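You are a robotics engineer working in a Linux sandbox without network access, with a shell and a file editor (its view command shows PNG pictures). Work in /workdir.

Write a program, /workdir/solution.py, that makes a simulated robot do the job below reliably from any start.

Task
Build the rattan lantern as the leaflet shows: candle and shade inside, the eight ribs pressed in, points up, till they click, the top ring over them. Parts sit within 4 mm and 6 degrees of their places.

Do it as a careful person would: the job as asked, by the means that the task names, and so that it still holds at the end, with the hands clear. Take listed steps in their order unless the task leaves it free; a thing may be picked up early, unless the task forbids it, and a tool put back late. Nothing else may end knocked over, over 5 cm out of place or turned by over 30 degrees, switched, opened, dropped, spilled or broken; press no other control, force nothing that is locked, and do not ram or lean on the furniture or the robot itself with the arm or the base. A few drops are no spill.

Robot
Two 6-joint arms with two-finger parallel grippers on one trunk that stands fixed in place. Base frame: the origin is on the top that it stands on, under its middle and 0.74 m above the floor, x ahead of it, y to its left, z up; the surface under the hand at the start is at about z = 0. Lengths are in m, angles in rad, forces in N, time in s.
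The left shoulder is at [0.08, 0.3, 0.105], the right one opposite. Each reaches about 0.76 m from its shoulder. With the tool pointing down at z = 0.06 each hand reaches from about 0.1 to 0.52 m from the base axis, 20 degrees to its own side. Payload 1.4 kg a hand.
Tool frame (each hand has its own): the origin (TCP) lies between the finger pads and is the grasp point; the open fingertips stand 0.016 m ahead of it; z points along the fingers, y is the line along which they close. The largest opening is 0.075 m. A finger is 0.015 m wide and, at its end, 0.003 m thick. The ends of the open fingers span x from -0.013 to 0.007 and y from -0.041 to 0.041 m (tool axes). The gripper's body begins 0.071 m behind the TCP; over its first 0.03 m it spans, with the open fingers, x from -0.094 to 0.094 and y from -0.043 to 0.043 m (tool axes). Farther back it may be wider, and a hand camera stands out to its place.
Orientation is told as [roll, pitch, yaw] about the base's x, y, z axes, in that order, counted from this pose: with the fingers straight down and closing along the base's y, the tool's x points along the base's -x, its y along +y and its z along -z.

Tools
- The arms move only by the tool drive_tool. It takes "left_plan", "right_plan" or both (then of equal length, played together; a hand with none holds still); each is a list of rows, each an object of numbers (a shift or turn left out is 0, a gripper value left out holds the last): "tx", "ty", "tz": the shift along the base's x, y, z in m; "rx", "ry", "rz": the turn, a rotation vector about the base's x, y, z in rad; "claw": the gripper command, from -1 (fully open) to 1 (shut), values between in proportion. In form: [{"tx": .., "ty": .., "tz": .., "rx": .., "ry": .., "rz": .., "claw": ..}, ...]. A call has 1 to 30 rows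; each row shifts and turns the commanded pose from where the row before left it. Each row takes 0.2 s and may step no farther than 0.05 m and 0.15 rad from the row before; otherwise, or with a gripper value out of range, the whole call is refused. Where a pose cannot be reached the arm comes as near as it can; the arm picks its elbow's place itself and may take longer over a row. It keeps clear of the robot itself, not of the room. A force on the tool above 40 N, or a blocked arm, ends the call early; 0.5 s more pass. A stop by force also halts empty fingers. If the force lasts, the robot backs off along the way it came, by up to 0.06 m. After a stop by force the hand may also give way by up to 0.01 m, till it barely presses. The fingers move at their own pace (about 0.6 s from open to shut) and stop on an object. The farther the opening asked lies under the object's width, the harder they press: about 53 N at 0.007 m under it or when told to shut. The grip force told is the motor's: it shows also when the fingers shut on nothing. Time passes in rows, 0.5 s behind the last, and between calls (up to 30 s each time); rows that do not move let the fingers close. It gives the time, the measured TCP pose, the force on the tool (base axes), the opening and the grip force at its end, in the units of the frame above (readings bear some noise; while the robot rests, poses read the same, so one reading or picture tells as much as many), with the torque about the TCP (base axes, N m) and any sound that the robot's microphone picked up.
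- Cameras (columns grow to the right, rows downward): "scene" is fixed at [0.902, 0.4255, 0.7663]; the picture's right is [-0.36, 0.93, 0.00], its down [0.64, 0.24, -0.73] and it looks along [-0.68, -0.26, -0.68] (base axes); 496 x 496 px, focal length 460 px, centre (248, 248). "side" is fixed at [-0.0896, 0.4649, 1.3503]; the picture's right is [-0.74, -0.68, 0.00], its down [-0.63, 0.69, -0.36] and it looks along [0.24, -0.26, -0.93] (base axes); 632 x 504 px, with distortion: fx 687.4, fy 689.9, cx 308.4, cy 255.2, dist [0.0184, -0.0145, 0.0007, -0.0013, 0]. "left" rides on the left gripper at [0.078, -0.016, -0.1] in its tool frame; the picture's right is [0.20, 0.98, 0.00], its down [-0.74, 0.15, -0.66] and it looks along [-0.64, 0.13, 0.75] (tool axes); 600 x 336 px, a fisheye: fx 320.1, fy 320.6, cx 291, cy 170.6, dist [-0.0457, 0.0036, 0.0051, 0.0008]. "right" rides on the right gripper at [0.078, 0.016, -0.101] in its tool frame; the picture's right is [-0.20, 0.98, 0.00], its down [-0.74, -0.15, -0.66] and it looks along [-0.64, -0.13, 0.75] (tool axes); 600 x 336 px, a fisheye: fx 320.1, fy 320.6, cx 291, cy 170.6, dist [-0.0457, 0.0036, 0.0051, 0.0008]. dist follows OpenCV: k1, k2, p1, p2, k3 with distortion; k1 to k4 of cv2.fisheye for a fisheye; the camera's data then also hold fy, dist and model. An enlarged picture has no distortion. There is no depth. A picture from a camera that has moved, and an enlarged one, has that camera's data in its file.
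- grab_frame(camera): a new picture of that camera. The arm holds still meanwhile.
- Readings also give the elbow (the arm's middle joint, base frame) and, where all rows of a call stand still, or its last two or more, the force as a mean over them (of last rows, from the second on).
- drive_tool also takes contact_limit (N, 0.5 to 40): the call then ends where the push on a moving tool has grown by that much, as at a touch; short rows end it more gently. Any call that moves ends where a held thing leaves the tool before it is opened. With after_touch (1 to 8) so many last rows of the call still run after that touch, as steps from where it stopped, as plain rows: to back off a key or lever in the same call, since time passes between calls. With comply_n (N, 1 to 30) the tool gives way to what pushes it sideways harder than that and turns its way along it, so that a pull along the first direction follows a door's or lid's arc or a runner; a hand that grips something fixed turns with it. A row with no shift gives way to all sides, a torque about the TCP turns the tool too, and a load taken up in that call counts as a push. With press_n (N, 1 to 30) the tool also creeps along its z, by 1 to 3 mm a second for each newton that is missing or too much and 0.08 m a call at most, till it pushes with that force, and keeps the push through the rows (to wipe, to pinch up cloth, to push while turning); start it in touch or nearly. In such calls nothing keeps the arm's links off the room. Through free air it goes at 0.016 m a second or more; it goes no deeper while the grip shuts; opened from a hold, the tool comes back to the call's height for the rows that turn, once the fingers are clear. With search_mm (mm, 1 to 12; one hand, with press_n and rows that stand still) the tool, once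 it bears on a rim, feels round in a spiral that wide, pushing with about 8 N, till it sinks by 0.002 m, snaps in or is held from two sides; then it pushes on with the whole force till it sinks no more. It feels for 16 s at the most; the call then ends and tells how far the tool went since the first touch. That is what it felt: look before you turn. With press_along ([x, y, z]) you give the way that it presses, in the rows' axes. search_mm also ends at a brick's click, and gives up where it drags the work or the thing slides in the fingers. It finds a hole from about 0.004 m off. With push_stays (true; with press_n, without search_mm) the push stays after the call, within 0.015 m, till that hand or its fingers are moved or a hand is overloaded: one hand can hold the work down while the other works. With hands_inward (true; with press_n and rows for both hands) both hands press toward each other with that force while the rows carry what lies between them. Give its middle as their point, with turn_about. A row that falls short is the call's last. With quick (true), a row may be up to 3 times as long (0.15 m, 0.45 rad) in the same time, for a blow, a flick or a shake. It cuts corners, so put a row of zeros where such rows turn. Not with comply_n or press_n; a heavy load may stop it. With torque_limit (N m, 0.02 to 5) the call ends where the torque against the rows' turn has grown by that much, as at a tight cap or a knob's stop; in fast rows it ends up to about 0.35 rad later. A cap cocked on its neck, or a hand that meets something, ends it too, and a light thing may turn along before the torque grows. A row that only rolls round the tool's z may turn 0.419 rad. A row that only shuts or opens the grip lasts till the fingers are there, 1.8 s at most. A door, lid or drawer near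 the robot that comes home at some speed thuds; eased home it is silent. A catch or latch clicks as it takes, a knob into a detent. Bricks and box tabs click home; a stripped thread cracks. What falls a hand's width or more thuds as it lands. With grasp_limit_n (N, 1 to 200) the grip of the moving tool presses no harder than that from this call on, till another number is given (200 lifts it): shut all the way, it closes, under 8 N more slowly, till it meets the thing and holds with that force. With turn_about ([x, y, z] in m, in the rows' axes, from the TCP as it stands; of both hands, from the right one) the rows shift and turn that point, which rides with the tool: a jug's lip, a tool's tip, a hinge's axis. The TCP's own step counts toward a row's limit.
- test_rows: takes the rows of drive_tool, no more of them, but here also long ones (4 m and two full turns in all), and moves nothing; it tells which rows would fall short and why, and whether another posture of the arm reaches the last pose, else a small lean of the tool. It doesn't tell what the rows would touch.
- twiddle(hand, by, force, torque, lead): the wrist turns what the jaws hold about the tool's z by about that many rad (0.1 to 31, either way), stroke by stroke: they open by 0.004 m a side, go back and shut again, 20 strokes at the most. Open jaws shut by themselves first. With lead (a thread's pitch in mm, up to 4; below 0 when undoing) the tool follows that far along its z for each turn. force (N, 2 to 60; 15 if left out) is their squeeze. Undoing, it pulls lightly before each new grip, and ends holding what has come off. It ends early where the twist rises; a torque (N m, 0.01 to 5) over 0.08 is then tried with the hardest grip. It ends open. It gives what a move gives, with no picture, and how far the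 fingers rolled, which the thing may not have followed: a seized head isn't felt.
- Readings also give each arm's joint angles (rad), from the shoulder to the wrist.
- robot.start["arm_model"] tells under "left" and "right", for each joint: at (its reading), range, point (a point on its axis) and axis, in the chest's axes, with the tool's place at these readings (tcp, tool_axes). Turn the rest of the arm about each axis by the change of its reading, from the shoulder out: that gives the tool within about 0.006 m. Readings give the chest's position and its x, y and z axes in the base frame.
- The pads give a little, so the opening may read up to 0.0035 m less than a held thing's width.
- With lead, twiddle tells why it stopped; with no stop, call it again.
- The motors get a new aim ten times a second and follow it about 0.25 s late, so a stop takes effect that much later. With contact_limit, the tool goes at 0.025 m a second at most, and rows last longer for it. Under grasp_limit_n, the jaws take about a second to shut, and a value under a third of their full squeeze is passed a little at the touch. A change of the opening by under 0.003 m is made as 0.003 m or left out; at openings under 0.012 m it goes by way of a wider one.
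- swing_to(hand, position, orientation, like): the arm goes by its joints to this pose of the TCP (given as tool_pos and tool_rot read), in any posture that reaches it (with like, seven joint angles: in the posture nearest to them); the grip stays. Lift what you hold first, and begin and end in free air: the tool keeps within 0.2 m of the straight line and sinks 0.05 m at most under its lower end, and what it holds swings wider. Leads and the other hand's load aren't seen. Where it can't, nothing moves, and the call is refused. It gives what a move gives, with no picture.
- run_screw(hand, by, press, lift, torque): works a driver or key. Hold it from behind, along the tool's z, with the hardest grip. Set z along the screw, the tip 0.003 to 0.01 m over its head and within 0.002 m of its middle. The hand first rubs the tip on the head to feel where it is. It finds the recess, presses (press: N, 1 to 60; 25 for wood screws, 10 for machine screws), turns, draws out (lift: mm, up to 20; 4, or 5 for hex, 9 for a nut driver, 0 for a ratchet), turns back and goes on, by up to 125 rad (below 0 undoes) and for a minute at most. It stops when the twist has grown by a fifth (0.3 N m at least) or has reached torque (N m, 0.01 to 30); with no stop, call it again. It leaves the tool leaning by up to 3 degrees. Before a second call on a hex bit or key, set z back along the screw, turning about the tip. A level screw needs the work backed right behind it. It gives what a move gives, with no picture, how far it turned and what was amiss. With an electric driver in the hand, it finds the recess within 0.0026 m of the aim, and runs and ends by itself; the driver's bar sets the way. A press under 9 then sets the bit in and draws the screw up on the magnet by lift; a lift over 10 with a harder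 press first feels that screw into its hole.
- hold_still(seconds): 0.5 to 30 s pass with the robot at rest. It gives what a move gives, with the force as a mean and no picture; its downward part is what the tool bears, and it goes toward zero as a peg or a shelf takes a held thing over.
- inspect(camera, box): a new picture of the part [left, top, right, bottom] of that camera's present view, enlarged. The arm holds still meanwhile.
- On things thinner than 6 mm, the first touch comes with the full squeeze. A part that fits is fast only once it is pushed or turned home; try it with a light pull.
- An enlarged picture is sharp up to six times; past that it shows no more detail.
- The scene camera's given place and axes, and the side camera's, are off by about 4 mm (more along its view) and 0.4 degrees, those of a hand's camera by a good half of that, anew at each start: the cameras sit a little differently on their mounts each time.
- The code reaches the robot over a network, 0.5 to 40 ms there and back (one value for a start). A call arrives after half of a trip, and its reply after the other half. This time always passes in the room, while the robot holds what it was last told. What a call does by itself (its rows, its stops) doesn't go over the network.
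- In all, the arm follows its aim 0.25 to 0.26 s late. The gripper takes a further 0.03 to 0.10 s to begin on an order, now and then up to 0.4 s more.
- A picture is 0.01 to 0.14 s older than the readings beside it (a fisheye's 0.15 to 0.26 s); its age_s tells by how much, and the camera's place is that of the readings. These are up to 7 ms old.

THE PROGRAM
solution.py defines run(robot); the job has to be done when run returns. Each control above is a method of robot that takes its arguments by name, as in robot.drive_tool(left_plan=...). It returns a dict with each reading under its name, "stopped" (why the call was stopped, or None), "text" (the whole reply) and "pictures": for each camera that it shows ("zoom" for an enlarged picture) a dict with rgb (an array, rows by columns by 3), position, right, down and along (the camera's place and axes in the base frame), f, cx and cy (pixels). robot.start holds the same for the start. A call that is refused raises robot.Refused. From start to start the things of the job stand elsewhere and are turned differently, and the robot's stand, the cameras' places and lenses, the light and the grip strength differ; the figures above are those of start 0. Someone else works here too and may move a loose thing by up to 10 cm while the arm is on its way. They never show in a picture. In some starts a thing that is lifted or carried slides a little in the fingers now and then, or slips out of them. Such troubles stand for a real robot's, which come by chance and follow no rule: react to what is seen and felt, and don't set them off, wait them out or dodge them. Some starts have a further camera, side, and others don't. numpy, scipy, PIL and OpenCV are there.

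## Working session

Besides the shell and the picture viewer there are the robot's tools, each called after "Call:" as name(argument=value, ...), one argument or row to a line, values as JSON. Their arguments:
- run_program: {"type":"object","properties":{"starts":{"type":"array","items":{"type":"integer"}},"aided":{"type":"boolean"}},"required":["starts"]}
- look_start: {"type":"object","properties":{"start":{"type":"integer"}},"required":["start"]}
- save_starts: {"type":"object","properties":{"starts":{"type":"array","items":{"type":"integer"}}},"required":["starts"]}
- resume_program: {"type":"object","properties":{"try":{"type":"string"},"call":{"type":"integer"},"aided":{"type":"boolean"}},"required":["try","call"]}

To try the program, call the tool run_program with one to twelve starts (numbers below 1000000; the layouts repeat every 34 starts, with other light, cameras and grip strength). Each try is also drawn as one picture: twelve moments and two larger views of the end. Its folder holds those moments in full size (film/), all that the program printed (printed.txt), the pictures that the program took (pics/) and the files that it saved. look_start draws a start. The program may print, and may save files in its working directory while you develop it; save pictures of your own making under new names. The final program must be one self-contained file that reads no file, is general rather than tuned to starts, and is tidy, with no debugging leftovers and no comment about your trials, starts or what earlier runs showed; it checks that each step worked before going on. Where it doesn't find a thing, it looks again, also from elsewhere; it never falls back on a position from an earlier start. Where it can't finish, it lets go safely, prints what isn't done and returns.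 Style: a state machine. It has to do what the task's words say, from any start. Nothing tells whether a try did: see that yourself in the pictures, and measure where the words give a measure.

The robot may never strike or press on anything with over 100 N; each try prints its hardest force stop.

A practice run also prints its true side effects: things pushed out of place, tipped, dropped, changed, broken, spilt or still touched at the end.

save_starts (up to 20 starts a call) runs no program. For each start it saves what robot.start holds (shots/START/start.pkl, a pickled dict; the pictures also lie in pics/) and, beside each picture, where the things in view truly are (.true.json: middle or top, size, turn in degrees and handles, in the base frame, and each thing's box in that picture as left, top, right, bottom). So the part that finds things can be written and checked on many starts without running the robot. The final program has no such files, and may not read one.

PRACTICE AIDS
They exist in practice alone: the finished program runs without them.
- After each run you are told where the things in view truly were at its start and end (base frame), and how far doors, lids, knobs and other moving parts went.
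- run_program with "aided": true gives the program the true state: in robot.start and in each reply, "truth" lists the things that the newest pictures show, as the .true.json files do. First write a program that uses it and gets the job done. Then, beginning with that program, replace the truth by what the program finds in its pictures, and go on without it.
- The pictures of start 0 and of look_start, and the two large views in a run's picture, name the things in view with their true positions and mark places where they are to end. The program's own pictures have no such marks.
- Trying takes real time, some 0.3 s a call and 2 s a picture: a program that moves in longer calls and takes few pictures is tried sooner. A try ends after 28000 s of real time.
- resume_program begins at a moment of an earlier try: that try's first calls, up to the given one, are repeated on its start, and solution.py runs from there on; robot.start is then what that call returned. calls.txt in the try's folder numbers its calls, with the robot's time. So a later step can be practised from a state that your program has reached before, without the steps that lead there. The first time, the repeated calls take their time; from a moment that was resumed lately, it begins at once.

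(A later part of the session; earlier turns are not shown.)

Call:
run_program(
  starts=[73,40,47,54,61,68,82,89],
)

```text
start 73: the program ran to its end; ended at 1144 s after 1136 calls; force stops 0; side effects: none; picture: runs/059_start73/film.png
truly, at the start (base frame, m): battery candle middle [0.212, 0.418, 0.047], turned -60.0 degrees; woven shade middle [0.31, 0.485, 0.062], turned -90.0 degrees; top ring middle [0.395, 0.345, 0.017], turned -90.0 degrees; cane rib middle [0.285, -0.04, 0.084], turned -90.0 degrees; cane rib middle [0.285, -0.095, 0.084], turned -90.0 degrees; cane rib middle [0.285, -0.15, 0.084], turned -90.0 degrees; cane rib middle [0.285, -0.205, 0.084], turned -90.0 degrees; cane rib middle [0.37, -0.04, 0.084], turned -90.0 degrees; cane rib middle [0.37, -0.095, 0.084], turned -90.0 degrees; cane rib middle [0.37, -0.15, 0.084], turned -90.0 degrees; cane rib middle [0.37, -0.205, 0.084], turned -90.0 degrees; lantern base middle [0.32, 0.15, 0.024], turned -90.0 degrees; lantern work board middle [0.34, 0.15, 0.018], turned -90.0 degrees; leaflet middle [0.627, 0.208, 0.133], turned -91.0 degrees; teal work t-shirt middle [0.466, 0.698, 0.046], its own corners (two of the hem, then the upper outer ends) [[0.509, 0.797, 0.002], [0.49, 0.765, 0.002], [0.426, 0.795, 0.031], [0.44, 0.794, 0.004]], the middle of its top edge [0.445, 0.64, 0.079], 12% lying open
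truly, at the end (base frame, m): battery candle middle [0.302, 0.18, 0.077], turned 170.0 degrees; woven shade middle [0.304, 0.18, 0.092], turned 175.0 degrees; top ring middle [0.395, 0.345, 0.017], turned -90.0 degrees; cane rib middle [0.319, 0.126, 0.1], turned -99.0 degrees; cane rib middle [0.252, 0.207, 0.1], turned -59.0 degrees; cane rib middle [0.276, 0.13, 0.1], turned -133.0 degrees; cane rib middle [0.248, 0.163, 0.1], turned -70.0 degrees; cane rib middle [0.353, 0.153, 0.1], turned -67.0 degrees; cane rib middle [0.357, 0.197, 0.1], turned -102.0 degrees; cane rib middle [0.329, 0.23, 0.1], turned -41.0 degrees; cane rib middle [0.286, 0.235, 0.1], turned -37.0 degrees; lantern base middle [0.303, 0.18, 0.032], turned -118.0 degrees; lantern work board middle [0.34, 0.15, 0.018], turned -90.0 degrees; teal work t-shirt middle [0.466, 0.698, 0.046], its own corners (two of the hem, then the upper outer ends) [[0.509, 0.797, 0.002], [0.49, 0.765, 0.002], [0.426, 0.795, 0.031], [0.44, 0.794, 0.004]], the middle of its top edge [0.445, 0.64, 0.079], 12% lying open
MUTE
A rib's click is missing.
SKIP
A rib's click is missing.
SKIP
A rib's click is missing.
MUTE
A rib's click is missing.
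MUTE
FAKE
A rib's click is missing.
A rib's click is missing.
A rib's click is missing.
A rib's click is missing.
align: the rib in the hand is not made out
align: the rib in the hand is not made out
align: the rib in the hand is not made out
align: the rib in the hand is not made out
align: the rib in the hand is not made out
align: the rib in the hand is not made out
align: the rib in the hand is not made out
align: the rib in the hand is not made out
align: the rib in the hand is not made out
align: the rib in the hand is not made out
align: the rib in the hand is not made out
align: the rib in the hand is not made out
Not done: rib, rib, rib, ring
1168 s, 1136 calls

start 40: the program ran to its end; ended at 761 s after 743 calls; force stops 0; side effects: none; picture: runs/059_start40/film.png
truly, at the start (base frame, m): battery candle middle [0.268, 0.343, 0.047], turned -38.0 degrees; woven shade middle [0.31, 0.485, 0.062], turned -90.0 degrees; top ring middle [0.395, 0.345, 0.017], turned -90.0 degrees; cane rib middle [0.285, -0.04, 0.084], turned -90.0 degrees; cane rib middle [0.285, -0.095, 0.084], turned -90.0 degrees; cane rib middle [0.285, -0.15, 0.084], turned -90.0 degrees; cane rib middle [0.285, -0.205, 0.084], turned -90.0 degrees; cane rib middle [0.37, -0.04, 0.084], turned -90.0 degrees; cane rib middle [0.37, -0.095, 0.084], turned -90.0 degrees; cane rib middle [0.37, -0.15, 0.084], turned -90.0 degrees; cane rib middle [0.37, -0.205, 0.084], turned -90.0 degrees; lantern base middle [0.32, 0.15, 0.024], turned -90.0 degrees; leaflet middle [0.611, 0.228, 0.133], turned -87.0 degrees; lantern work board middle [0.34, 0.15, 0.018], turned -90.0 degrees; teal work t-shirt middle [0.466, 0.698, 0.046], its own corners (two of the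 hem, then the upper outer ends) [[0.509, 0.797, 0.002], [0.49, 0.765, 0.002], [0.426, 0.795, 0.031], [0.44, 0.794, 0.004]], the middle of its top edge [0.445, 0.64, 0.079], 12% lying open
truly, at the end (base frame, m): battery candle middle [0.321, 0.149, 0.069], turned -91.0 degrees; woven shade middle [0.32, 0.15, 0.084], turned -163.0 degrees; top ring middle [0.321, 0.15, 0.144], turned -135.0 degrees; cane rib middle [0.377, 0.149, 0.092], turned -31.0 degrees; cane rib middle [0.361, 0.109, 0.092], turned -72.0 degrees; cane rib middle [0.321, 0.092, 0.092], turned -100.0 degrees; cane rib middle [0.28, 0.109, 0.092], turned -40.0 degrees; cane rib middle [0.263, 0.149, 0.092], turned -39.0 degrees; cane rib middle [0.36, 0.19, 0.092], turned -71.0 degrees; cane rib middle [0.32, 0.206, 0.092], turned -15.0 degrees; cane rib middle [0.28, 0.189, 0.092], turned -8.0 degrees; lantern base middle [0.32, 0.149, 0.024], turned -90.0 degrees; lantern work board middle [0.34, 0.15, 0.018], turned -90.0 degrees; teal work t-shirt middle [0.466, 0.698, 0.046], its own corners (two of the hem, then the upper outer ends) [[0.509, 0.797, 0.002], [0.49, 0.765, 0.002], [0.426, 0.795, 0.031], [0.44, 0.794, 0.004]], the middle of its top edge [0.445, 0.64, 0.079], 12% lying open
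approach: the candle is not where it was seen
All parts are in their places; 8 of 8 ribs were heard to click.
857 s, 743 calls

start 47: the program ran to its end; ended at 2470 s after 2010 calls; force stops 1, the hardest at 45 N; side effects: ln foot tipped; picture: runs/059_start47/film.png
truly, at the start (base frame, m): battery candle middle [0.266, 0.292, 0.047], turned 61.0 degrees; woven shade middle [0.253, 0.538, 0.062], turned 14.0 degrees; top ring middle [0.395, 0.345, 0.017], turned -90.0 degrees; cane rib middle [0.285, -0.04, 0.084], turned -90.0 degrees; cane rib middle [0.285, -0.095, 0.084], turned -90.0 degrees; cane rib middle [0.285, -0.15, 0.084], turned -90.0 degrees; cane rib middle [0.285, -0.205, 0.084], turned -90.0 degrees; cane rib middle [0.37, -0.04, 0.084], turned -90.0 degrees; cane rib middle [0.37, -0.095, 0.084], turned -90.0 degrees; cane rib middle [0.37, -0.15, 0.084], turned -90.0 degrees; cane rib middle [0.37, -0.205, 0.084], turned -90.0 degrees; lantern base middle [0.32, 0.15, 0.024], turned -90.0 degrees; lantern work board middle [0.34, 0.15, 0.018], turned -90.0 degrees; leaflet middle [0.614, 0.178, 0.133], turned -91.0 degrees; teal work t-shirt middle [0.466, 0.698, 0.046], its own corners (two of the hem, then the upper outer ends) [[0.509, 0.797, 0.002], [0.49, 0.765, 0.002], [0.426, 0.795, 0.031], [0.44, 0.794, 0.004]], the middle of its top edge [0.445, 0.64, 0.079], 12% lying open
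truly, at the end (base frame, m): battery candle middle [0.1, 0.018, 0.03], turned -140.0 degrees; woven shade middle [0.185, 0.1, 0.058], turned -106.0 degrees; top ring middle [0.416, 0.328, 0.017], turned -87.0 degrees; cane rib middle [0.198, 0.148, 0.102], turned 149.0 degrees; cane rib middle [0.193, 0.107, 0.115], turned -107.0 degrees; cane rib middle [0.212, 0.069, 0.102], turned -93.0 degrees; cane rib middle [0.305, 0.465, 0.015], turned 177.0 degrees; cane rib middle [0.202, 0.183, 0.006], turned 7.0 degrees; cane rib middle [0.22, 0.152, 0.024], turned 119.0 degrees; cane rib middle [0.218, 0.129, 0.019], turned 89.0 degrees; lantern base middle [0.28, 0.122, 0.082], turned -95.0 degrees; teal work t-shirt middle [0.466, 0.698, 0.046], its own corners (two of the hem, then the upper outer ends) [[0.509, 0.797, 0.002], [0.49, 0.765, 0.002], [0.426, 0.795, 0.031], [0.44, 0.794, 0.004]], the middle of its top edge [0.445, 0.64, 0.079], 12% lying open
MUTE
A rib's click is missing.
SKIP
A rib's click is missing.
MUTE
A rib's click is missing.
FAKE
A rib's click is missing.
A rib's click is missing.
A rib's click is missing.
MUTE
A rib's click is missing.
A rib's click is missing.
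align: the rib in the hand is not made out
align: the rib in the hand is not made out
align: the rib in the hand is not made out
The rib is laid down, to be taken anew.
The rib is left as it stands; it may be fast, and a pull would lift the lantern.
approach: the rib is not where it was seen
The rib is laid down, to be taken anew.
approach: the rib is not where it was seen
approach: the right arm did not arrive
recover: the right arm did not arrive
grasp: the rib is not in the fingers
The rib is laid down, to be taken anew.
The rib is laid down, to be taken anew.
The rib is laid down, to be taken anew.
lay_aside: the left arm stopped in row 5 (left hand): the force on the tool passed its limit at 45 N (the readings are from after the stop); the commanded pose is now the measured one
The rib is laid down, to be taken anew.
The rib is laid down, to be taken anew.
Not done: rib, rib, ring
1984 s, 2010 calls

start 54: the program ran to its end; ended at 1026 s after 967 calls; force stops 0; side effects: none; picture: runs/059_start54/film.png
truly, at the start (base frame, m): battery candle middle [0.216, 0.38, 0.047], turned 0.0 degrees; woven shade middle [0.262, 0.509, 0.062], turned 27.0 degrees; top ring middle [0.395, 0.345, 0.017], turned -90.0 degrees; cane rib middle [0.285, -0.04, 0.084], turned -90.0 degrees; cane rib middle [0.285, -0.095, 0.084], turned -90.0 degrees; cane rib middle [0.285, -0.15, 0.084], turned -90.0 degrees; cane rib middle [0.285, -0.205, 0.084], turned -90.0 degrees; cane rib middle [0.37, -0.04, 0.084], turned -90.0 degrees; cane rib middle [0.37, -0.095, 0.084], turned -90.0 degrees; cane rib middle [0.37, -0.15, 0.084], turned -90.0 degrees; cane rib middle [0.37, -0.205, 0.084], turned -90.0 degrees; lantern base middle [0.32, 0.15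, 0.024], turned -90.0 degrees; leaflet middle [0.616, 0.245, 0.133], turned -90.0 degrees; lantern work board middle [0.34, 0.15, 0.018], turned -90.0 degrees; teal work t-shirt middle [0.466, 0.698, 0.046], its own corners (two of the hem, then the upper outer ends) [[0.509, 0.797, 0.002], [0.49, 0.765, 0.002], [0.426, 0.795, 0.031], [0.44, 0.794, 0.004]], the middle of its top edge [0.445, 0.64, 0.079], 12% lying open
truly, at the end (base frame, m): battery candle middle [0.323, 0.151, 0.069], turned -90.0 degrees; woven shade middle [0.324, 0.151, 0.084], turned -46.0 degrees; top ring middle [0.322, 0.15, 0.144], turned -134.0 degrees; cane rib middle [0.379, 0.152, 0.092], turned -30.0 degrees; cane rib middle [0.363, 0.111, 0.092], turned -70.0 degrees; cane rib middle [0.265, 0.149, 0.092], turned -31.0 degrees; cane rib middle [0.323, 0.094, 0.092], turned -63.0 degrees; cane rib middle [0.28, 0.19, 0.092], turned -23.0 degrees; cane rib middle [0.361, 0.192, 0.092], turned -72.0 degrees; cane rib middle [0.32, 0.208, 0.092], turned -10.0 degrees; cane rib middle [0.282, 0.109, 0.092], turned -53.0 degrees; lantern base middle [0.322, 0.151, 0.024], turned -89.0 degrees; lantern work board middle [0.34, 0.15, 0.018], turned -90.0 degrees; teal work t-shirt middle [0.466, 0.698, 0.046], its own corners (two of the hem, then the upper outer ends) [[0.509, 0.797, 0.002], [0.49, 0.765, 0.002], [0.426, 0.795, 0.031], [0.44, 0.794, 0.004]], the middle of its top edge [0.445, 0.64, 0.079], 12% lying open; leaflet middle [0.616, 0.245, 0.133], turned -90.0 degrees
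SKIP
A rib's click is missing.
SKIP
A rib's click is missing.
SKIP
A rib's click is missing.
MUTE
A rib's click is missing.
All parts are in their places; 7 of 8 ribs were heard to click.
1046 s, 967 calls

start 61: the program ran to its end; ended at 964 s after 884 calls; force stops 0; side effects: none; picture: runs/059_start61/film.png
truly, at the start (base frame, m): battery candle middle [0.213, 0.37, 0.047], turned 29.0 degrees; woven shade middle [0.255, 0.494, 0.062], turned 60.0 degrees; top ring middle [0.395, 0.345, 0.017], turned -90.0 degrees; cane rib middle [0.285, -0.04, 0.084], turned -90.0 degrees; cane rib middle [0.285, -0.095, 0.084], turned -90.0 degrees; cane rib middle [0.285, -0.15, 0.084], turned -90.0 degrees; cane rib middle [0.285, -0.205, 0.084], turned -90.0 degrees; cane rib middle [0.37, -0.04, 0.084], turned -90.0 degrees; cane rib middle [0.37, -0.095, 0.084], turned -90.0 degrees; cane rib middle [0.37, -0.15, 0.084], turned -90.0 degrees; cane rib middle [0.37, -0.205, 0.084], turned -90.0 degrees; lantern base middle [0.32, 0.15, 0.024], turned -90.0 degrees; lantern work board middle [0.34, 0.15, 0.018], turned -90.0 degrees; leaflet middle [0.618, 0.19, 0.133], turned -88.0 degrees; teal work t-shirt middle [0.466, 0.698, 0.046], its own corners (two of the hem, then the upper outer ends) [[0.509, 0.797, 0.002], [0.49, 0.765, 0.002], [0.426, 0.795, 0.031], [0.44, 0.794, 0.004]], the middle of its top edge [0.445, 0.64, 0.079], 12% lying open
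truly, at the end (base frame, m): battery candle middle [0.322, 0.15, 0.069], turned -71.0 degrees; woven shade middle [0.323, 0.15, 0.084], turned -12.0 degrees; top ring middle [0.321, 0.15, 0.144], turned -135.0 degrees; cane rib middle [0.378, 0.15, 0.092], turned -30.0 degrees; cane rib middle [0.362, 0.11, 0.092], turned -71.0 degrees; cane rib middle [0.321, 0.093, 0.092], turned -84.0 degrees; cane rib middle [0.281, 0.109, 0.092], turned -40.0 degrees; cane rib middle [0.264, 0.149, 0.092], turned -38.0 degrees; cane rib middle [0.361, 0.19, 0.092], turned -70.0 degrees; cane rib middle [0.321, 0.207, 0.092], turned -18.0 degrees; cane rib middle [0.28, 0.19, 0.092], turned -9.0 degrees; lantern base middle [0.321, 0.15, 0.024], turned -90.0 degrees; lantern work board middle [0.34, 0.15, 0.018], turned -90.0 degrees; teal work t-shirt middle [0.466, 0.698, 0.046], its own corners (two of the hem, then the upper outer ends) [[0.509, 0.797, 0.002], [0.49, 0.765, 0.002], [0.426, 0.795, 0.031], [0.44, 0.794, 0.004]], the middle of its top edge [0.445, 0.64, 0.079], 12% lying open
SKIP
A rib's click is missing.
SKIP
A rib's click is missing.
SKIP
A rib's click is missing.
SKIP
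A rib's click is missing.
All parts are in their places; 8 of 8 ribs were heard to click.
992 s, 884 calls

start 68: the program ran to its end; ended at 1274 s after 1228 calls; force stops 0; side effects: none; picture: runs/059_start68/film.png
truly, at the start (base frame, m): battery candle middle [0.251, 0.382, 0.047], turned -117.0 degrees; woven shade middle [0.229, 0.511, 0.062], turned 80.0 degrees; top ring middle [0.395, 0.345, 0.017], turned -90.0 degrees; cane rib middle [0.285, -0.04, 0.084], turned -90.0 degrees; cane rib middle [0.285, -0.095, 0.084], turned -90.0 degrees; cane rib middle [0.285, -0.15, 0.084], turned -90.0 degrees; cane rib middle [0.285, -0.205, 0.084], turned -90.0 degrees; cane rib middle [0.37, -0.04, 0.084], turned -90.0 degrees; cane rib middle [0.37, -0.095, 0.084], turned -90.0 degrees; cane rib middle [0.37, -0.15, 0.084], turned -90.0 degrees; cane rib middle [0.37, -0.205, 0.084], turned -90.0 degrees; lantern base middle [0.32, 0.15, 0.024], turned -90.0 degrees; lantern work board middle [0.34, 0.15, 0.018], turned -90.0 degrees; leaflet middle [0.626, 0.228, 0.133], turned -88.0 degrees; teal work t-shirt middle [0.466, 0.698, 0.046], its own corners (two of the hem, then the upper outer ends) [[0.509, 0.797, 0.002], [0.49, 0.765, 0.002], [0.426, 0.795, 0.031], [0.44, 0.794, 0.004]], the middle of its top edge [0.445, 0.64, 0.079], 12% lying open
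truly, at the end (base frame, m): battery candle middle [0.323, 0.151, 0.069], turned 161.0 degrees; woven shade middle [0.323, 0.149, 0.084], turned 0.0 degrees; top ring middle [0.322, 0.151, 0.144], turned -135.0 degrees; cane rib middle [0.362, 0.111, 0.092], turned -72.0 degrees; cane rib middle [0.265, 0.15, 0.092], turned -29.0 degrees; cane rib middle [0.322, 0.094, 0.092], turned -103.0 degrees; cane rib middle [0.282, 0.11, 0.092], turned -42.0 degrees; cane rib middle [0.379, 0.151, 0.092], turned -35.0 degrees; cane rib middle [0.281, 0.191, 0.092], turned -22.0 degrees; cane rib middle [0.362, 0.191, 0.092], turned -50.0 degrees; cane rib middle [0.321, 0.208, 0.092], turned -15.0 degrees; lantern base middle [0.322, 0.151, 0.024], turned -90.0 degrees; lantern work board middle [0.341, 0.15, 0.018], turned -90.0 degrees; teal work t-shirt middle [0.466, 0.698, 0.046], its own corners (two of the hem, then the upper outer ends) [[0.509, 0.797, 0.002], [0.49, 0.765, 0.002], [0.426, 0.795, 0.031], [0.44, 0.794, 0.004]], the middle of its top edge [0.445, 0.64, 0.079], 12% lying open; leaflet middle [0.626, 0.228, 0.133], turned -88.0 degrees
SKIP
A rib's click is missing.
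MUTE
release: the right arm fell short
MUTE
release: the right arm fell short
A rib's click is missing.
A rib's click is missing.
MUTE
A rib's click is missing.
A rib's click is missing.
MUTE
A rib's click is missing.
MUTE
A rib's click is missing.
SKIP
FAKE
A rib's click is missing.
MUTE
All parts are in their places; 1 of 8 ribs were heard to click.
1184 s, 1228 calls

start 82: the program ran to its end; ended at 962 s after 884 calls; force stops 0; side effects: none; picture: runs/059_start82/film.png
truly, at the start (base frame, m): battery candle middle [0.272, 0.273, 0.047], turned 35.0 degrees; woven shade middle [0.261, 0.514, 0.062], turned -21.0 degrees; top ring middle [0.395, 0.345, 0.017], turned -90.0 degrees; cane rib middle [0.285, -0.04, 0.084], turned -90.0 degrees; cane rib middle [0.285, -0.095, 0.084], turned -90.0 degrees; cane rib middle [0.285, -0.15, 0.084], turned -90.0 degrees; cane rib middle [0.285, -0.205, 0.084], turned -90.0 degrees; cane rib middle [0.37, -0.04, 0.084], turned -90.0 degrees; cane rib middle [0.37, -0.095, 0.084], turned -90.0 degrees; cane rib middle [0.37, -0.15, 0.084], turned -90.0 degrees; cane rib middle [0.37, -0.205, 0.084], turned -90.0 degrees; lantern base middle [0.32, 0.15, 0.024], turned -90.0 degrees; lantern work board middle [0.34, 0.15, 0.018], turned -90.0 degrees; leaflet middle [0.616, 0.12, 0.133], turned -95.0 degrees; teal work t-shirt middle [0.466, 0.698, 0.046], its own corners (two of the hem, then the upper outer ends) [[0.509, 0.797, 0.002], [0.49, 0.765, 0.002], [0.426, 0.795, 0.031], [0.44, 0.794, 0.004]], the middle of its top edge [0.445, 0.64, 0.079], 12% lying open
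truly, at the end (base frame, m): battery candle middle [0.323, 0.15, 0.069], turned -4.0 degrees; woven shade middle [0.324, 0.151, 0.084], turned -82.0 degrees; top ring middle [0.322, 0.15, 0.144], turned -136.0 degrees; cane rib middle [0.362, 0.109, 0.092], turned -71.0 degrees; cane rib middle [0.265, 0.151, 0.092], turned -30.0 degrees; cane rib middle [0.321, 0.093, 0.092], turned -101.0 degrees; cane rib middle [0.281, 0.11, 0.092], turned -40.0 degrees; cane rib middle [0.379, 0.149, 0.092], turned -38.0 degrees; cane rib middle [0.282, 0.191, 0.092], turned -33.0 degrees; cane rib middle [0.363, 0.19, 0.092], turned -62.0 degrees; cane rib middle [0.323, 0.207, 0.092], turned -17.0 degrees; lantern base middle [0.322, 0.15, 0.024], turned -91.0 degrees; lantern work board middle [0.34, 0.15, 0.018], turned -90.0 degrees; teal work t-shirt middle [0.466, 0.698, 0.046], its own corners (two of the hem, then the upper outer ends) [[0.509, 0.797, 0.002], [0.49, 0.765, 0.002], [0.426, 0.795, 0.031], [0.44, 0.794, 0.004]], the middle of its top edge [0.445, 0.64, 0.079], 12% lying open
MUTE
A rib's click is missing.
MUTE
A rib's click is missing.
All parts are in their places; 6 of 8 ribs were heard to click.
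975 s, 884 calls

start 89: the program ran to its end; ended at 918 s after 900 calls; force stops 0; side effects: none; picture: runs/059_start89/film.png
truly, at the start (base frame, m): battery candle middle [0.222, 0.376, 0.047], turned 31.0 degrees; woven shade middle [0.218, 0.504, 0.062], turned -119.0 degrees; top ring middle [0.371, 0.408, 0.017], turned -87.0 degrees; cane rib middle [0.285, -0.04, 0.084], turned -90.0 degrees; cane rib middle [0.285, -0.095, 0.084], turned -90.0 degrees; cane rib middle [0.285, -0.15, 0.084], turned -90.0 degrees; cane rib middle [0.285, -0.205, 0.084], turned -90.0 degrees; cane rib middle [0.37, -0.04, 0.084], turned -90.0 degrees; cane rib middle [0.37, -0.095, 0.084], turned -90.0 degrees; cane rib middle [0.37, -0.15, 0.084], turned -90.0 degrees; cane rib middle [0.37, -0.205, 0.084], turned -90.0 degrees; lantern base middle [0.32, 0.15, 0.024], turned -90.0 degrees; leaflet middle [0.608, 0.214, 0.133], turned -88.0 degrees; lantern work board middle [0.34, 0.15, 0.018], turned -90.0 degrees; teal work t-shirt middle [0.466, 0.698, 0.046], its own corners (two of the hem, then the upper outer ends) [[0.509, 0.797, 0.002], [0.49, 0.765, 0.002], [0.426, 0.795, 0.031], [0.44, 0.794, 0.004]], the middle of its top edge [0.445, 0.64, 0.079], 12% lying open
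truly, at the end (base frame, m): battery candle middle [0.322, 0.151, 0.069], turned -52.0 degrees; woven shade middle [0.322, 0.151, 0.084], turned 147.0 degrees; top ring middle [0.321, 0.15, 0.144], turned -136.0 degrees; cane rib middle [0.378, 0.15, 0.092], turned -30.0 degrees; cane rib middle [0.36, 0.11, 0.092], turned -72.0 degrees; cane rib middle [0.32, 0.094, 0.092], turned -99.0 degrees; cane rib middle [0.28, 0.112, 0.092], turned -39.0 degrees; cane rib middle [0.264, 0.152, 0.092], turned -39.0 degrees; cane rib middle [0.281, 0.192, 0.092], turned -24.0 degrees; cane rib middle [0.322, 0.208, 0.092], turned -20.0 degrees; cane rib middle [0.362, 0.191, 0.092], turned -55.0 degrees; lantern base middle [0.321, 0.151, 0.024], turned -91.0 degrees; lantern work board middle [0.34, 0.15, 0.018], turned -90.0 degrees; teal work t-shirt middle [0.466, 0.698, 0.046], its own corners (two of the hem, then the upper outer ends) [[0.509, 0.797, 0.002], [0.49, 0.765, 0.002], [0.426, 0.795, 0.031], [0.44, 0.794, 0.004]], the middle of its top edge [0.445, 0.64, 0.079], 12% lying open
MUTE
A rib's click is missing.
MUTE
A rib's click is missing.
SKIP
check: the rib is 1 mm off
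MUTE
A rib's click is missing.
All parts are in their places; 5 of 8 ribs were heard to click.
913 s, 900 calls
```

```bash
cd /workdir && for s in 73 47; do f=runs/059_start$s/log.txt; n=$(grep -n "in the hand is not made out" $f | head -1 | cut -d: -f1); echo == $s; sed -n "$((n-75)),$((n-14))p" $f | cut -c1-175; done
```

```text
== 73
[ 943 c873] PRINT A rib's click is missing.
[ 943 c873] STATE choose 
[ 943 c873] STATE reopen rib right w3.2
[ 943 c873] PRINT A rib's click is missing.
[ 943 c873] STATE choose 
[ 944 c873]   plan c7.4 left part [372.3, 150.9, 17.5] lean 38 lift 0.12 goal [57.0, -0.1, 8.5] seat True q [32.0, -6.0, 109.0, 44.0, 109.0, 26.0]
[ 944 c873] STATE approach rib left w3.2
[ 946 c875]    tr l True to [423.4, 117.6, 206.7] err [-1.9, 2.4, 0.4]
[ 947 c876]    f347 rib 0.89 le67/75 at [375.2, 156.8, 15.6] d [2.9, 5.9, -1.9] tilt [-0.0, -0.1] sd [0.4, 0.6, 0.9, 10.4]
[ 947 c876]    f348 rib 0.90 le66/73 at [375.2, 157.1, 15.3] d [2.9, 6.1, -2.2] tilt [0.0, 0.0] sd [0.4, 0.6, 1.0, 11.3]
[ 947 c876]   refind True 6.7
[ 949 c879]    tr l True to [326.0, 156.6, 210.7] err [-0.6, 1.7, -0.4]
[ 950 c880]    f349 rib 0.77 le23/25 at [376.1, 155.9, 17.7] d [0.9, -0.9, 2.1] tilt [0.0, -0.1] sd [1.8, 0.9, 0.8, 6.3]
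[ 950 c880]    f350 rib 0.77 le23/25 at [377.3, 155.7, 17.3] d [2.1, -1.1, 1.7] tilt [-0.1, 0.0] sd [4.4, 1.1, 1.1, 7.8]
[ 950 c880]   refind False 2.4
[ 950 c880] STATE grasp rib left w32.4
[ 951 c882]    mv l err [1.2, -0.2, -1.3] lag [0.8, -4.6, 1.2, 0.9, -0.6, -1.7] F [-0.2, -0.4, 1.2] 
[ 951 c883]    f351 rib 0.77 le23/24 at [377.4, 155.0, 15.6] d [1.3, -0.9, -2.1] tilt [0.1, -0.1] sd [2.2, 0.9, 0.6, 6.5]
[ 952 c883]    f352 rib 0.80 le24/24 at [378.5, 155.0, 15.4] d [2.4, -0.9, -2.2] tilt [-0.2, -0.1] sd [4.4, 1.2, 0.7, 8.2]
[ 952 c883]   refind False 2.7
[ 952 c885]    mv l err [-1.3, 1.5, -0.1] lag [0.8, -4.6, 1.2, 0.9, -0.6, -1.7] F [-0.3, -0.8, 0.9] 
[ 953 c886]    f353 rib 0.77 le23/24 at [378.8, 155.0, 15.5] d [1.4, -0.0, -0.1] tilt [0.1, 0.0] sd [2.4, 0.9, 0.4, 6.4]
[ 953 c886]    f354 rib 0.73 le22/24 at [380.0, 154.9, 15.3] d [2.6, -0.1, -0.3] tilt [0.1, 0.1] sd [4.4, 1.2, 0.5, 8.5]
[ 953 c886]   refind False 1.5
[ 954 c887] STATE press rib left w10.5
[ 961 c903]    mv l err [3.4, -0.4, 9.4] lag [0.8, -4.6, 1.2, 0.9, -0.6, -1.7] F [-3.6, 2.1, 11.4]  part rtz [7.3, 2.3, -3.9]
[ 961 c903] STATE release rib left w10.5
[ 963 c906]    mv l err [0.2, 0.5, 0.8] lag [1.0, -4.4, 3.0, -0.3, -2.5, -1.6] F [-0.2, -0.3, -1.4] 
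[ 964 c909]    tr l True to [250.4, 409.9, 280.0] err [-1.0, 0.8, -0.2]
[ 964 c909] STATE check rib left w3.2
[ 964 c909]    f355 rib 0.00  at [378.9, 155.0, 17.5] d [0.0, 0.0, 0.0] tilt [-0.2, 0.2] sd [2.0, 2.0, 2.0, 20.0]
[ 964 c909]    f356 rib 0.00  at [378.9, 155.0, 17.5] d [0.0, 0.0, 0.0] tilt [-0.2, 0.2] sd [8.9, 8.9, 7.2, 89.4]
[ 966 c911]    tr r True to [438.1, 132.9, 219.4] err [-0.4, -1.3, 2.8]
[ 967 c912]    f357 shape 0.79 ri87/111 eye 15.9 69.8
[ 967 c912]    f358 rib 0.76 ri24/32 at [372.7, 150.9, 17.2] d [-6.2, -4.1, -0.3] tilt [-0.1, 0.5] sd [0.7, 1.0, 1.6, 14.2]
[ 968 c914]    tr r True to [443.7, 119.3, 176.4] err [-1.1, -1.1, 4.1]
[ 969 c915]    f359 shape 0.75 ri90/121 eye 15.0 64.2
[ 969 c915]    f360 rib 0.85 ri27/32 ri29/34 at [372.4, 151.1, 16.6] d [-6.4, -3.9, -0.9] tilt [-0.2, 0.7] sd [0.6, 0.9, 1.1, 13.2]
[ 970 c915] STATE choose 
[ 971 c915]   plan c8.9 right part [315.4, 208.1, 17.5] lean 52 lift 0.05 goal [0.1, 57.0, 8.5] seat True q [60.0, 32.0, 70.0, 28.0, 74.0, -13.0]
[ 971 c915] STATE approach rib right w3.2
[ 973 c917]    tr r True to [353.3, 250.1, 212.5] err [0.4, -0.3, -0.0]
[ 974 c918]    f361 rib 0.82 ri31/38 at [314.0, 208.6, 20.4] d [-1.4, 0.5, 2.9] tilt [-0.6, -0.2] sd [3.1, 1.0, 1.1, 5.4]
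[ 974 c918]    f362 rib 0.80 ri33/41 at [313.1, 208.9, 19.4] d [-2.4, 0.9, 1.9] tilt [-1.2, -0.0] sd [1.1, 0.5, 1.2, 6.2]
[ 974 c918]   refind True 3.6
[ 975 c921]    tr r True to [312.1, 145.9, 202.4] err [-1.1, -0.3, 0.7]
[ 976 c922]    f363 rib 0.73 ri22/24 at [313.2, 208.5, 20.3] d [-0.8, -0.1, -0.1] tilt [-0.3, -0.3] sd [1.1, 1.9, 0.5, 8.5]
[ 976 c922]    f364 rib 0.73 ri22/24 at [312.9, 208.8, 20.3] d [-1.2, 0.2, -0.1] tilt [-0.1, -0.4] sd [1.2, 4.6, 0.6, 29.3]
[ 976 c922]   refind False 0.5
[ 976 c922] STATE grasp rib right w32.1
[ 977 c924]    mv r err [-1.0, -2.1, 1.3] lag [1.2, 0.8, 5.6, -13.2, 3.3, 2.1] F [-0.5, -0.1, 0.3] 
[ 978 c925]    f365 rib 0.62 ri18/24 at [311.8, 208.8, 18.4] d [-1.4, 0.3, -1.9] tilt [-0.4, -0.3] sd [1.0, 2.4, 0.4, 11.5]
[ 978 c925]    f366 rib 0.60 ri18/24 at [311.6, 208.4, 18.4] d [-1.6, -0.1, -1.9] tilt [-0.3, -0.3] sd [1.5, 4.9, 0.4, 30.2]
[ 978 c925]   refind False 2.5
[ 978 c927]    mv r err [-0.9, -0.1, 1.0] lag [1.2, 0.8, 5.6, -13.2, 3.3, 2.1] F [-1.1, -0.7, -0.8] 
[ 979 c928]    f367 rib 0.70 ri21/24 at [311.4, 209.6, 18.1] d [-0.5, 0.8, -0.3] tilt [-0.3, -0.2] sd [1.1, 2.5, 0.4, 13.7]
[ 979 c928]    f368 rib 0.60 ri18/24 at [310.5, 210.4, 18.1] d [-1.4, 1.6, -0.3] tilt [0.1, -0.1] sd [1.5, 4.8, 0.5, 30.9]
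[ 979 c928]   refind False 1.0
[ 981 c931]    mv r err [-1.8, -4.4, -6.8] lag [0.1, -7.0, 15.2, -40.0, -3.5, 3.9] F [-1.6, -2.9, -6.4] 
[ 981 c931] STATE carry rib right w10.8
[ 982 c933]    tr r True to [314.6, 226.1, 192.8] err [-3.8, -6.3, -8.6]
[ 986 c935]    tr l True to [343.6, 341.3, 133.3] err [-0.2, 0.4, 0.4]
== 47
[1038 c983] STATE reopen rib left w3.2
[1038 c983] PRINT A rib's click is missing.
[1038 c983] STATE choose 
[1039 c983]   plan c7.3 left part [376.6, 146.2, 17.5] lean 38 lift 0.12 goal [57.0, -0.1, 8.5] seat True q [32.0, -5.0, 108.0, 44.0, 109.0, 26.0]
[1039 c983] STATE approach rib left w3.2
[1041 c985]    tr r True to [319.8, -450.1, 280.0] err [5.7, -2.3, -1.1]
[1043 c987]    tr l True to [424.9, 185.8, 200.7] err [0.0, 1.6, 0.2]
[1044 c988]    f407 rib 0.92 le68/74 at [377.2, 144.1, 15.3] d [0.6, -2.1, -2.2] tilt [-0.1, -0.3] sd [0.4, 0.6, 0.7, 12.8]
[1044 c988]    f408 rib 0.85 le63/74 at [377.3, 143.5, 14.8] d [0.7, -2.7, -2.7] tilt [-0.1, -0.1] sd [0.4, 0.7, 0.8, 15.1]
[1045 c988]   refind True 3.4
[1047 c991]    tr l True to [327.7, 143.3, 210.3] err [0.8, 1.1, 1.5]
[1048 c992]    f409 rib 0.69 le20/24 at [376.6, 147.6, 15.4] d [-0.6, 3.5, 0.2] tilt [-0.2, 0.1] sd [1.8, 0.9, 0.8, 6.5]
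[1048 c992]    f410 rib 0.69 le20/24 at [376.5, 148.2, 15.5] d [-0.7, 4.1, 0.3] tilt [-0.2, -0.1] sd [4.4, 1.2, 1.1, 7.9]
[1048 c992]   refind False 4.0
[1048 c992] STATE grasp rib left w32.2
[1049 c994]    mv l err [-0.7, 0.9, 1.0] lag [-2.2, 3.4, -1.1, -1.2, -6.3, -1.7] F [0.8, 0.0, 0.5] 
[1049 c995]    f411 rib 0.73 le22/22 at [376.9, 147.3, 13.8] d [0.3, -0.2, -1.6] tilt [-0.2, -0.1] sd [2.2, 1.0, 0.6, 7.2]
[1049 c995]    f412 rib 0.73 le22/22 at [377.1, 147.7, 13.8] d [0.5, 0.1, -1.6] tilt [-0.3, -0.2] sd [4.5, 1.4, 0.8, 9.9]
[1049 c995]   refind False 1.7
[1050 c997]    mv l err [-0.0, 0.6, 0.3] lag [-2.2, 3.4, -1.1, -1.2, -6.3, -1.7] F [0.0, 0.1, 1.2] 
[1051 c998]    f413 rib 0.63 le19/23 at [377.6, 147.2, 15.1] d [0.7, -0.1, 1.3] tilt [-0.1, -0.2] sd [2.5, 1.0, 0.4, 7.1]
[1051 c998]    f414 rib 0.67 le20/23 at [378.8, 147.7, 14.9] d [1.9, 0.3, 1.1] tilt [0.1, -0.3] sd [4.5, 1.3, 0.4, 9.5]
[1051 c998]   refind False 1.5
[1052 c999] STATE press rib left w10.6
[1057 c1013]    mv l err [2.7, 0.6, 8.3] lag [-2.2, 3.4, -1.1, -1.2, -6.3, -1.7] F [-5.5, 1.5, 11.7]  part rtz [4.8, 2.2, -4.9]
[1057 c1013] STATE release rib left w10.6
[1058 c1016]    mv l err [1.1, 1.1, -0.4] lag [3.2, 2.9, -1.6, 0.5, -1.6, -2.0] F [0.3, -0.6, 0.1] 
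[1060 c1019]    tr l True to [250.5, 409.9, 280.0] err [0.6, 1.3, -0.1]
[1060 c1019] STATE check rib left w3.4
[1060 c1020]    f415 shape 0.86 si144/168 eye 37.0 32.3
[1060 c1020]    f416 rib 0.00 si0/0 at [377.1, 146.9, 17.5] d [0.0, 0.0, 0.0] tilt [0.2, -0.1] sd [2.0, 2.0, 2.0, 20.0]
[1060 c1020]    f417 rib 0.00 si0/0 at [377.1, 146.9, 17.5] d [0.0, 0.0, 0.0] tilt [0.2, -0.1] sd [8.9, 8.9, 7.2, 89.4]
[1063 c1022]    tr r True to [398.8, 38.5, 163.2] err [4.2, -2.5, -0.8]
[1064 c1023]    f418 shape 0.60 ri57/97 eye 1.3 15.3
[1064 c1023]    f419 rib 0.95 si0/0 ri35/37 at [375.2, 146.8, 16.8] d [-1.9, -0.1, -0.7] tilt [0.4, 0.2] sd [0.3, 1.5, 1.2, 17.5]
[1065 c1025]    tr r True to [470.3, 157.0, 199.4] err [3.9, 0.2, -0.7]
[1066 c1026]    f420 shape 0.84 ri103/123 eye 9.4 34.2
[1067 c1026]    f421 rib 0.91 si0/0 ri34/38 ri44/48 at [375.3, 147.4, 16.2] d [-1.8, 0.5, -1.3] tilt [0.4, 0.1] sd [0.3, 0.3, 0.3, 4.2]
[1067 c1026] STATE choose 
[1068 c1026]   plan c8.7 right part [319.7, 203.3, 17.5] lean 52 lift 0.05 goal [0.1, 57.0, 8.5] seat True q [59.0, 31.0, 71.0, 28.0, 74.0, -13.0]
[1068 c1026] STATE approach rib right w3.6
[1072 c1030]    tr r True to [305.2, 244.1, 242.6] err [4.9, -1.3, 0.2]
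[1072 c1031]    f422 rib 0.85 ri46/54 at [316.0, 199.6, 12.9] d [-3.7, -3.7, -4.6] tilt [-0.1, 0.6] sd [0.8, 0.5, 2.0, 2.0]
[1073 c1031]    f423 rib 0.84 ri47/56 at [315.6, 199.6, 14.1] d [-4.1, -3.7, -3.4] tilt [-0.4, 0.6] sd [0.8, 0.5, 2.2, 1.9]
[1073 c1031]   refind True 6.6
[1074 c1034]    tr r True to [315.7, 139.4, 195.7] err [4.3, -0.2, -0.3]
[1075 c1035]    f424 rib 0.67 ri20/21 at [318.1, 198.8, 14.1] d [2.0, -0.8, 1.2] tilt [0.2, 0.5] sd [1.1, 1.9, 0.5, 8.2]
[1075 c1035]    f425 rib 0.67 ri20/21 at [317.1, 197.5, 14.5] d [1.1, -2.1, 1.5] tilt [0.6, 0.4] sd [1.4, 4.7, 0.7, 29.3]
[1075 c1035]   refind False 2.9
[1075 c1035] STATE grasp rib right w32.4
[1076 c1037]    mv r err [2.7, -1.9, 0.7] lag [4.8, -0.3, 2.9, -4.1, 2.6, 5.3] F [-1.0, -1.7, -1.5] 
[1076 c1038]    f426 rib 0.67 ri20/21 at [316.2, 198.9, 13.7] d [-1.9, 0.1, -0.4] tilt [0.3, 0.5] sd [1.1, 2.3, 0.4, 11.3]
[1077 c1038]    f427 rib 0.70 ri21/21 at [315.8, 198.9, 13.7] d [-2.3, 0.1, -0.4] tilt [0.4, 0.6] sd [1.4, 4.6, 0.4, 30.2]
[1077 c1038]   refind False 1.8
[1077 c1040]    mv r err [0.9, 0.0, 0.3] lag [4.8, -0.3, 2.9, -4.1, 2.6, 5.3] F [1.2, 1.3, 0.9] 
[1078 c1041]    f428 rib 0.63 ri19/21 at [316.7, 199.8, 13.7] d [0.4, 0.8, -0.0] tilt [0.2, 0.6] sd [1.1, 2.5, 0.4, 13.6]
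[1078 c1041]    f429 rib 0.67 ri20/21 at [316.8, 200.4, 13.8] d [0.6, 1.4, 0.0] tilt [0.2, 0.7] sd [1.5, 4.7, 0.4, 30.6]
[1078 c1041]   refind False 1.0
[1080 c1044]    mv r err [0.1, -4.9, -9.1] lag [7.8, -12.6, 13.9, -32.5, 1.1, 7.3] F [-1.4, -1.9, -5.6] 
[1080 c1044] STATE carry rib right w10.8
[1081 c1046]    tr r True to [318.8, 221.4, 191.8] err [1.4, -6.2, -9.3]
[1083 c1048]    tr l True to [286.0, 295.8, 111.7] err [0.6, 0.7, 1.2]
```

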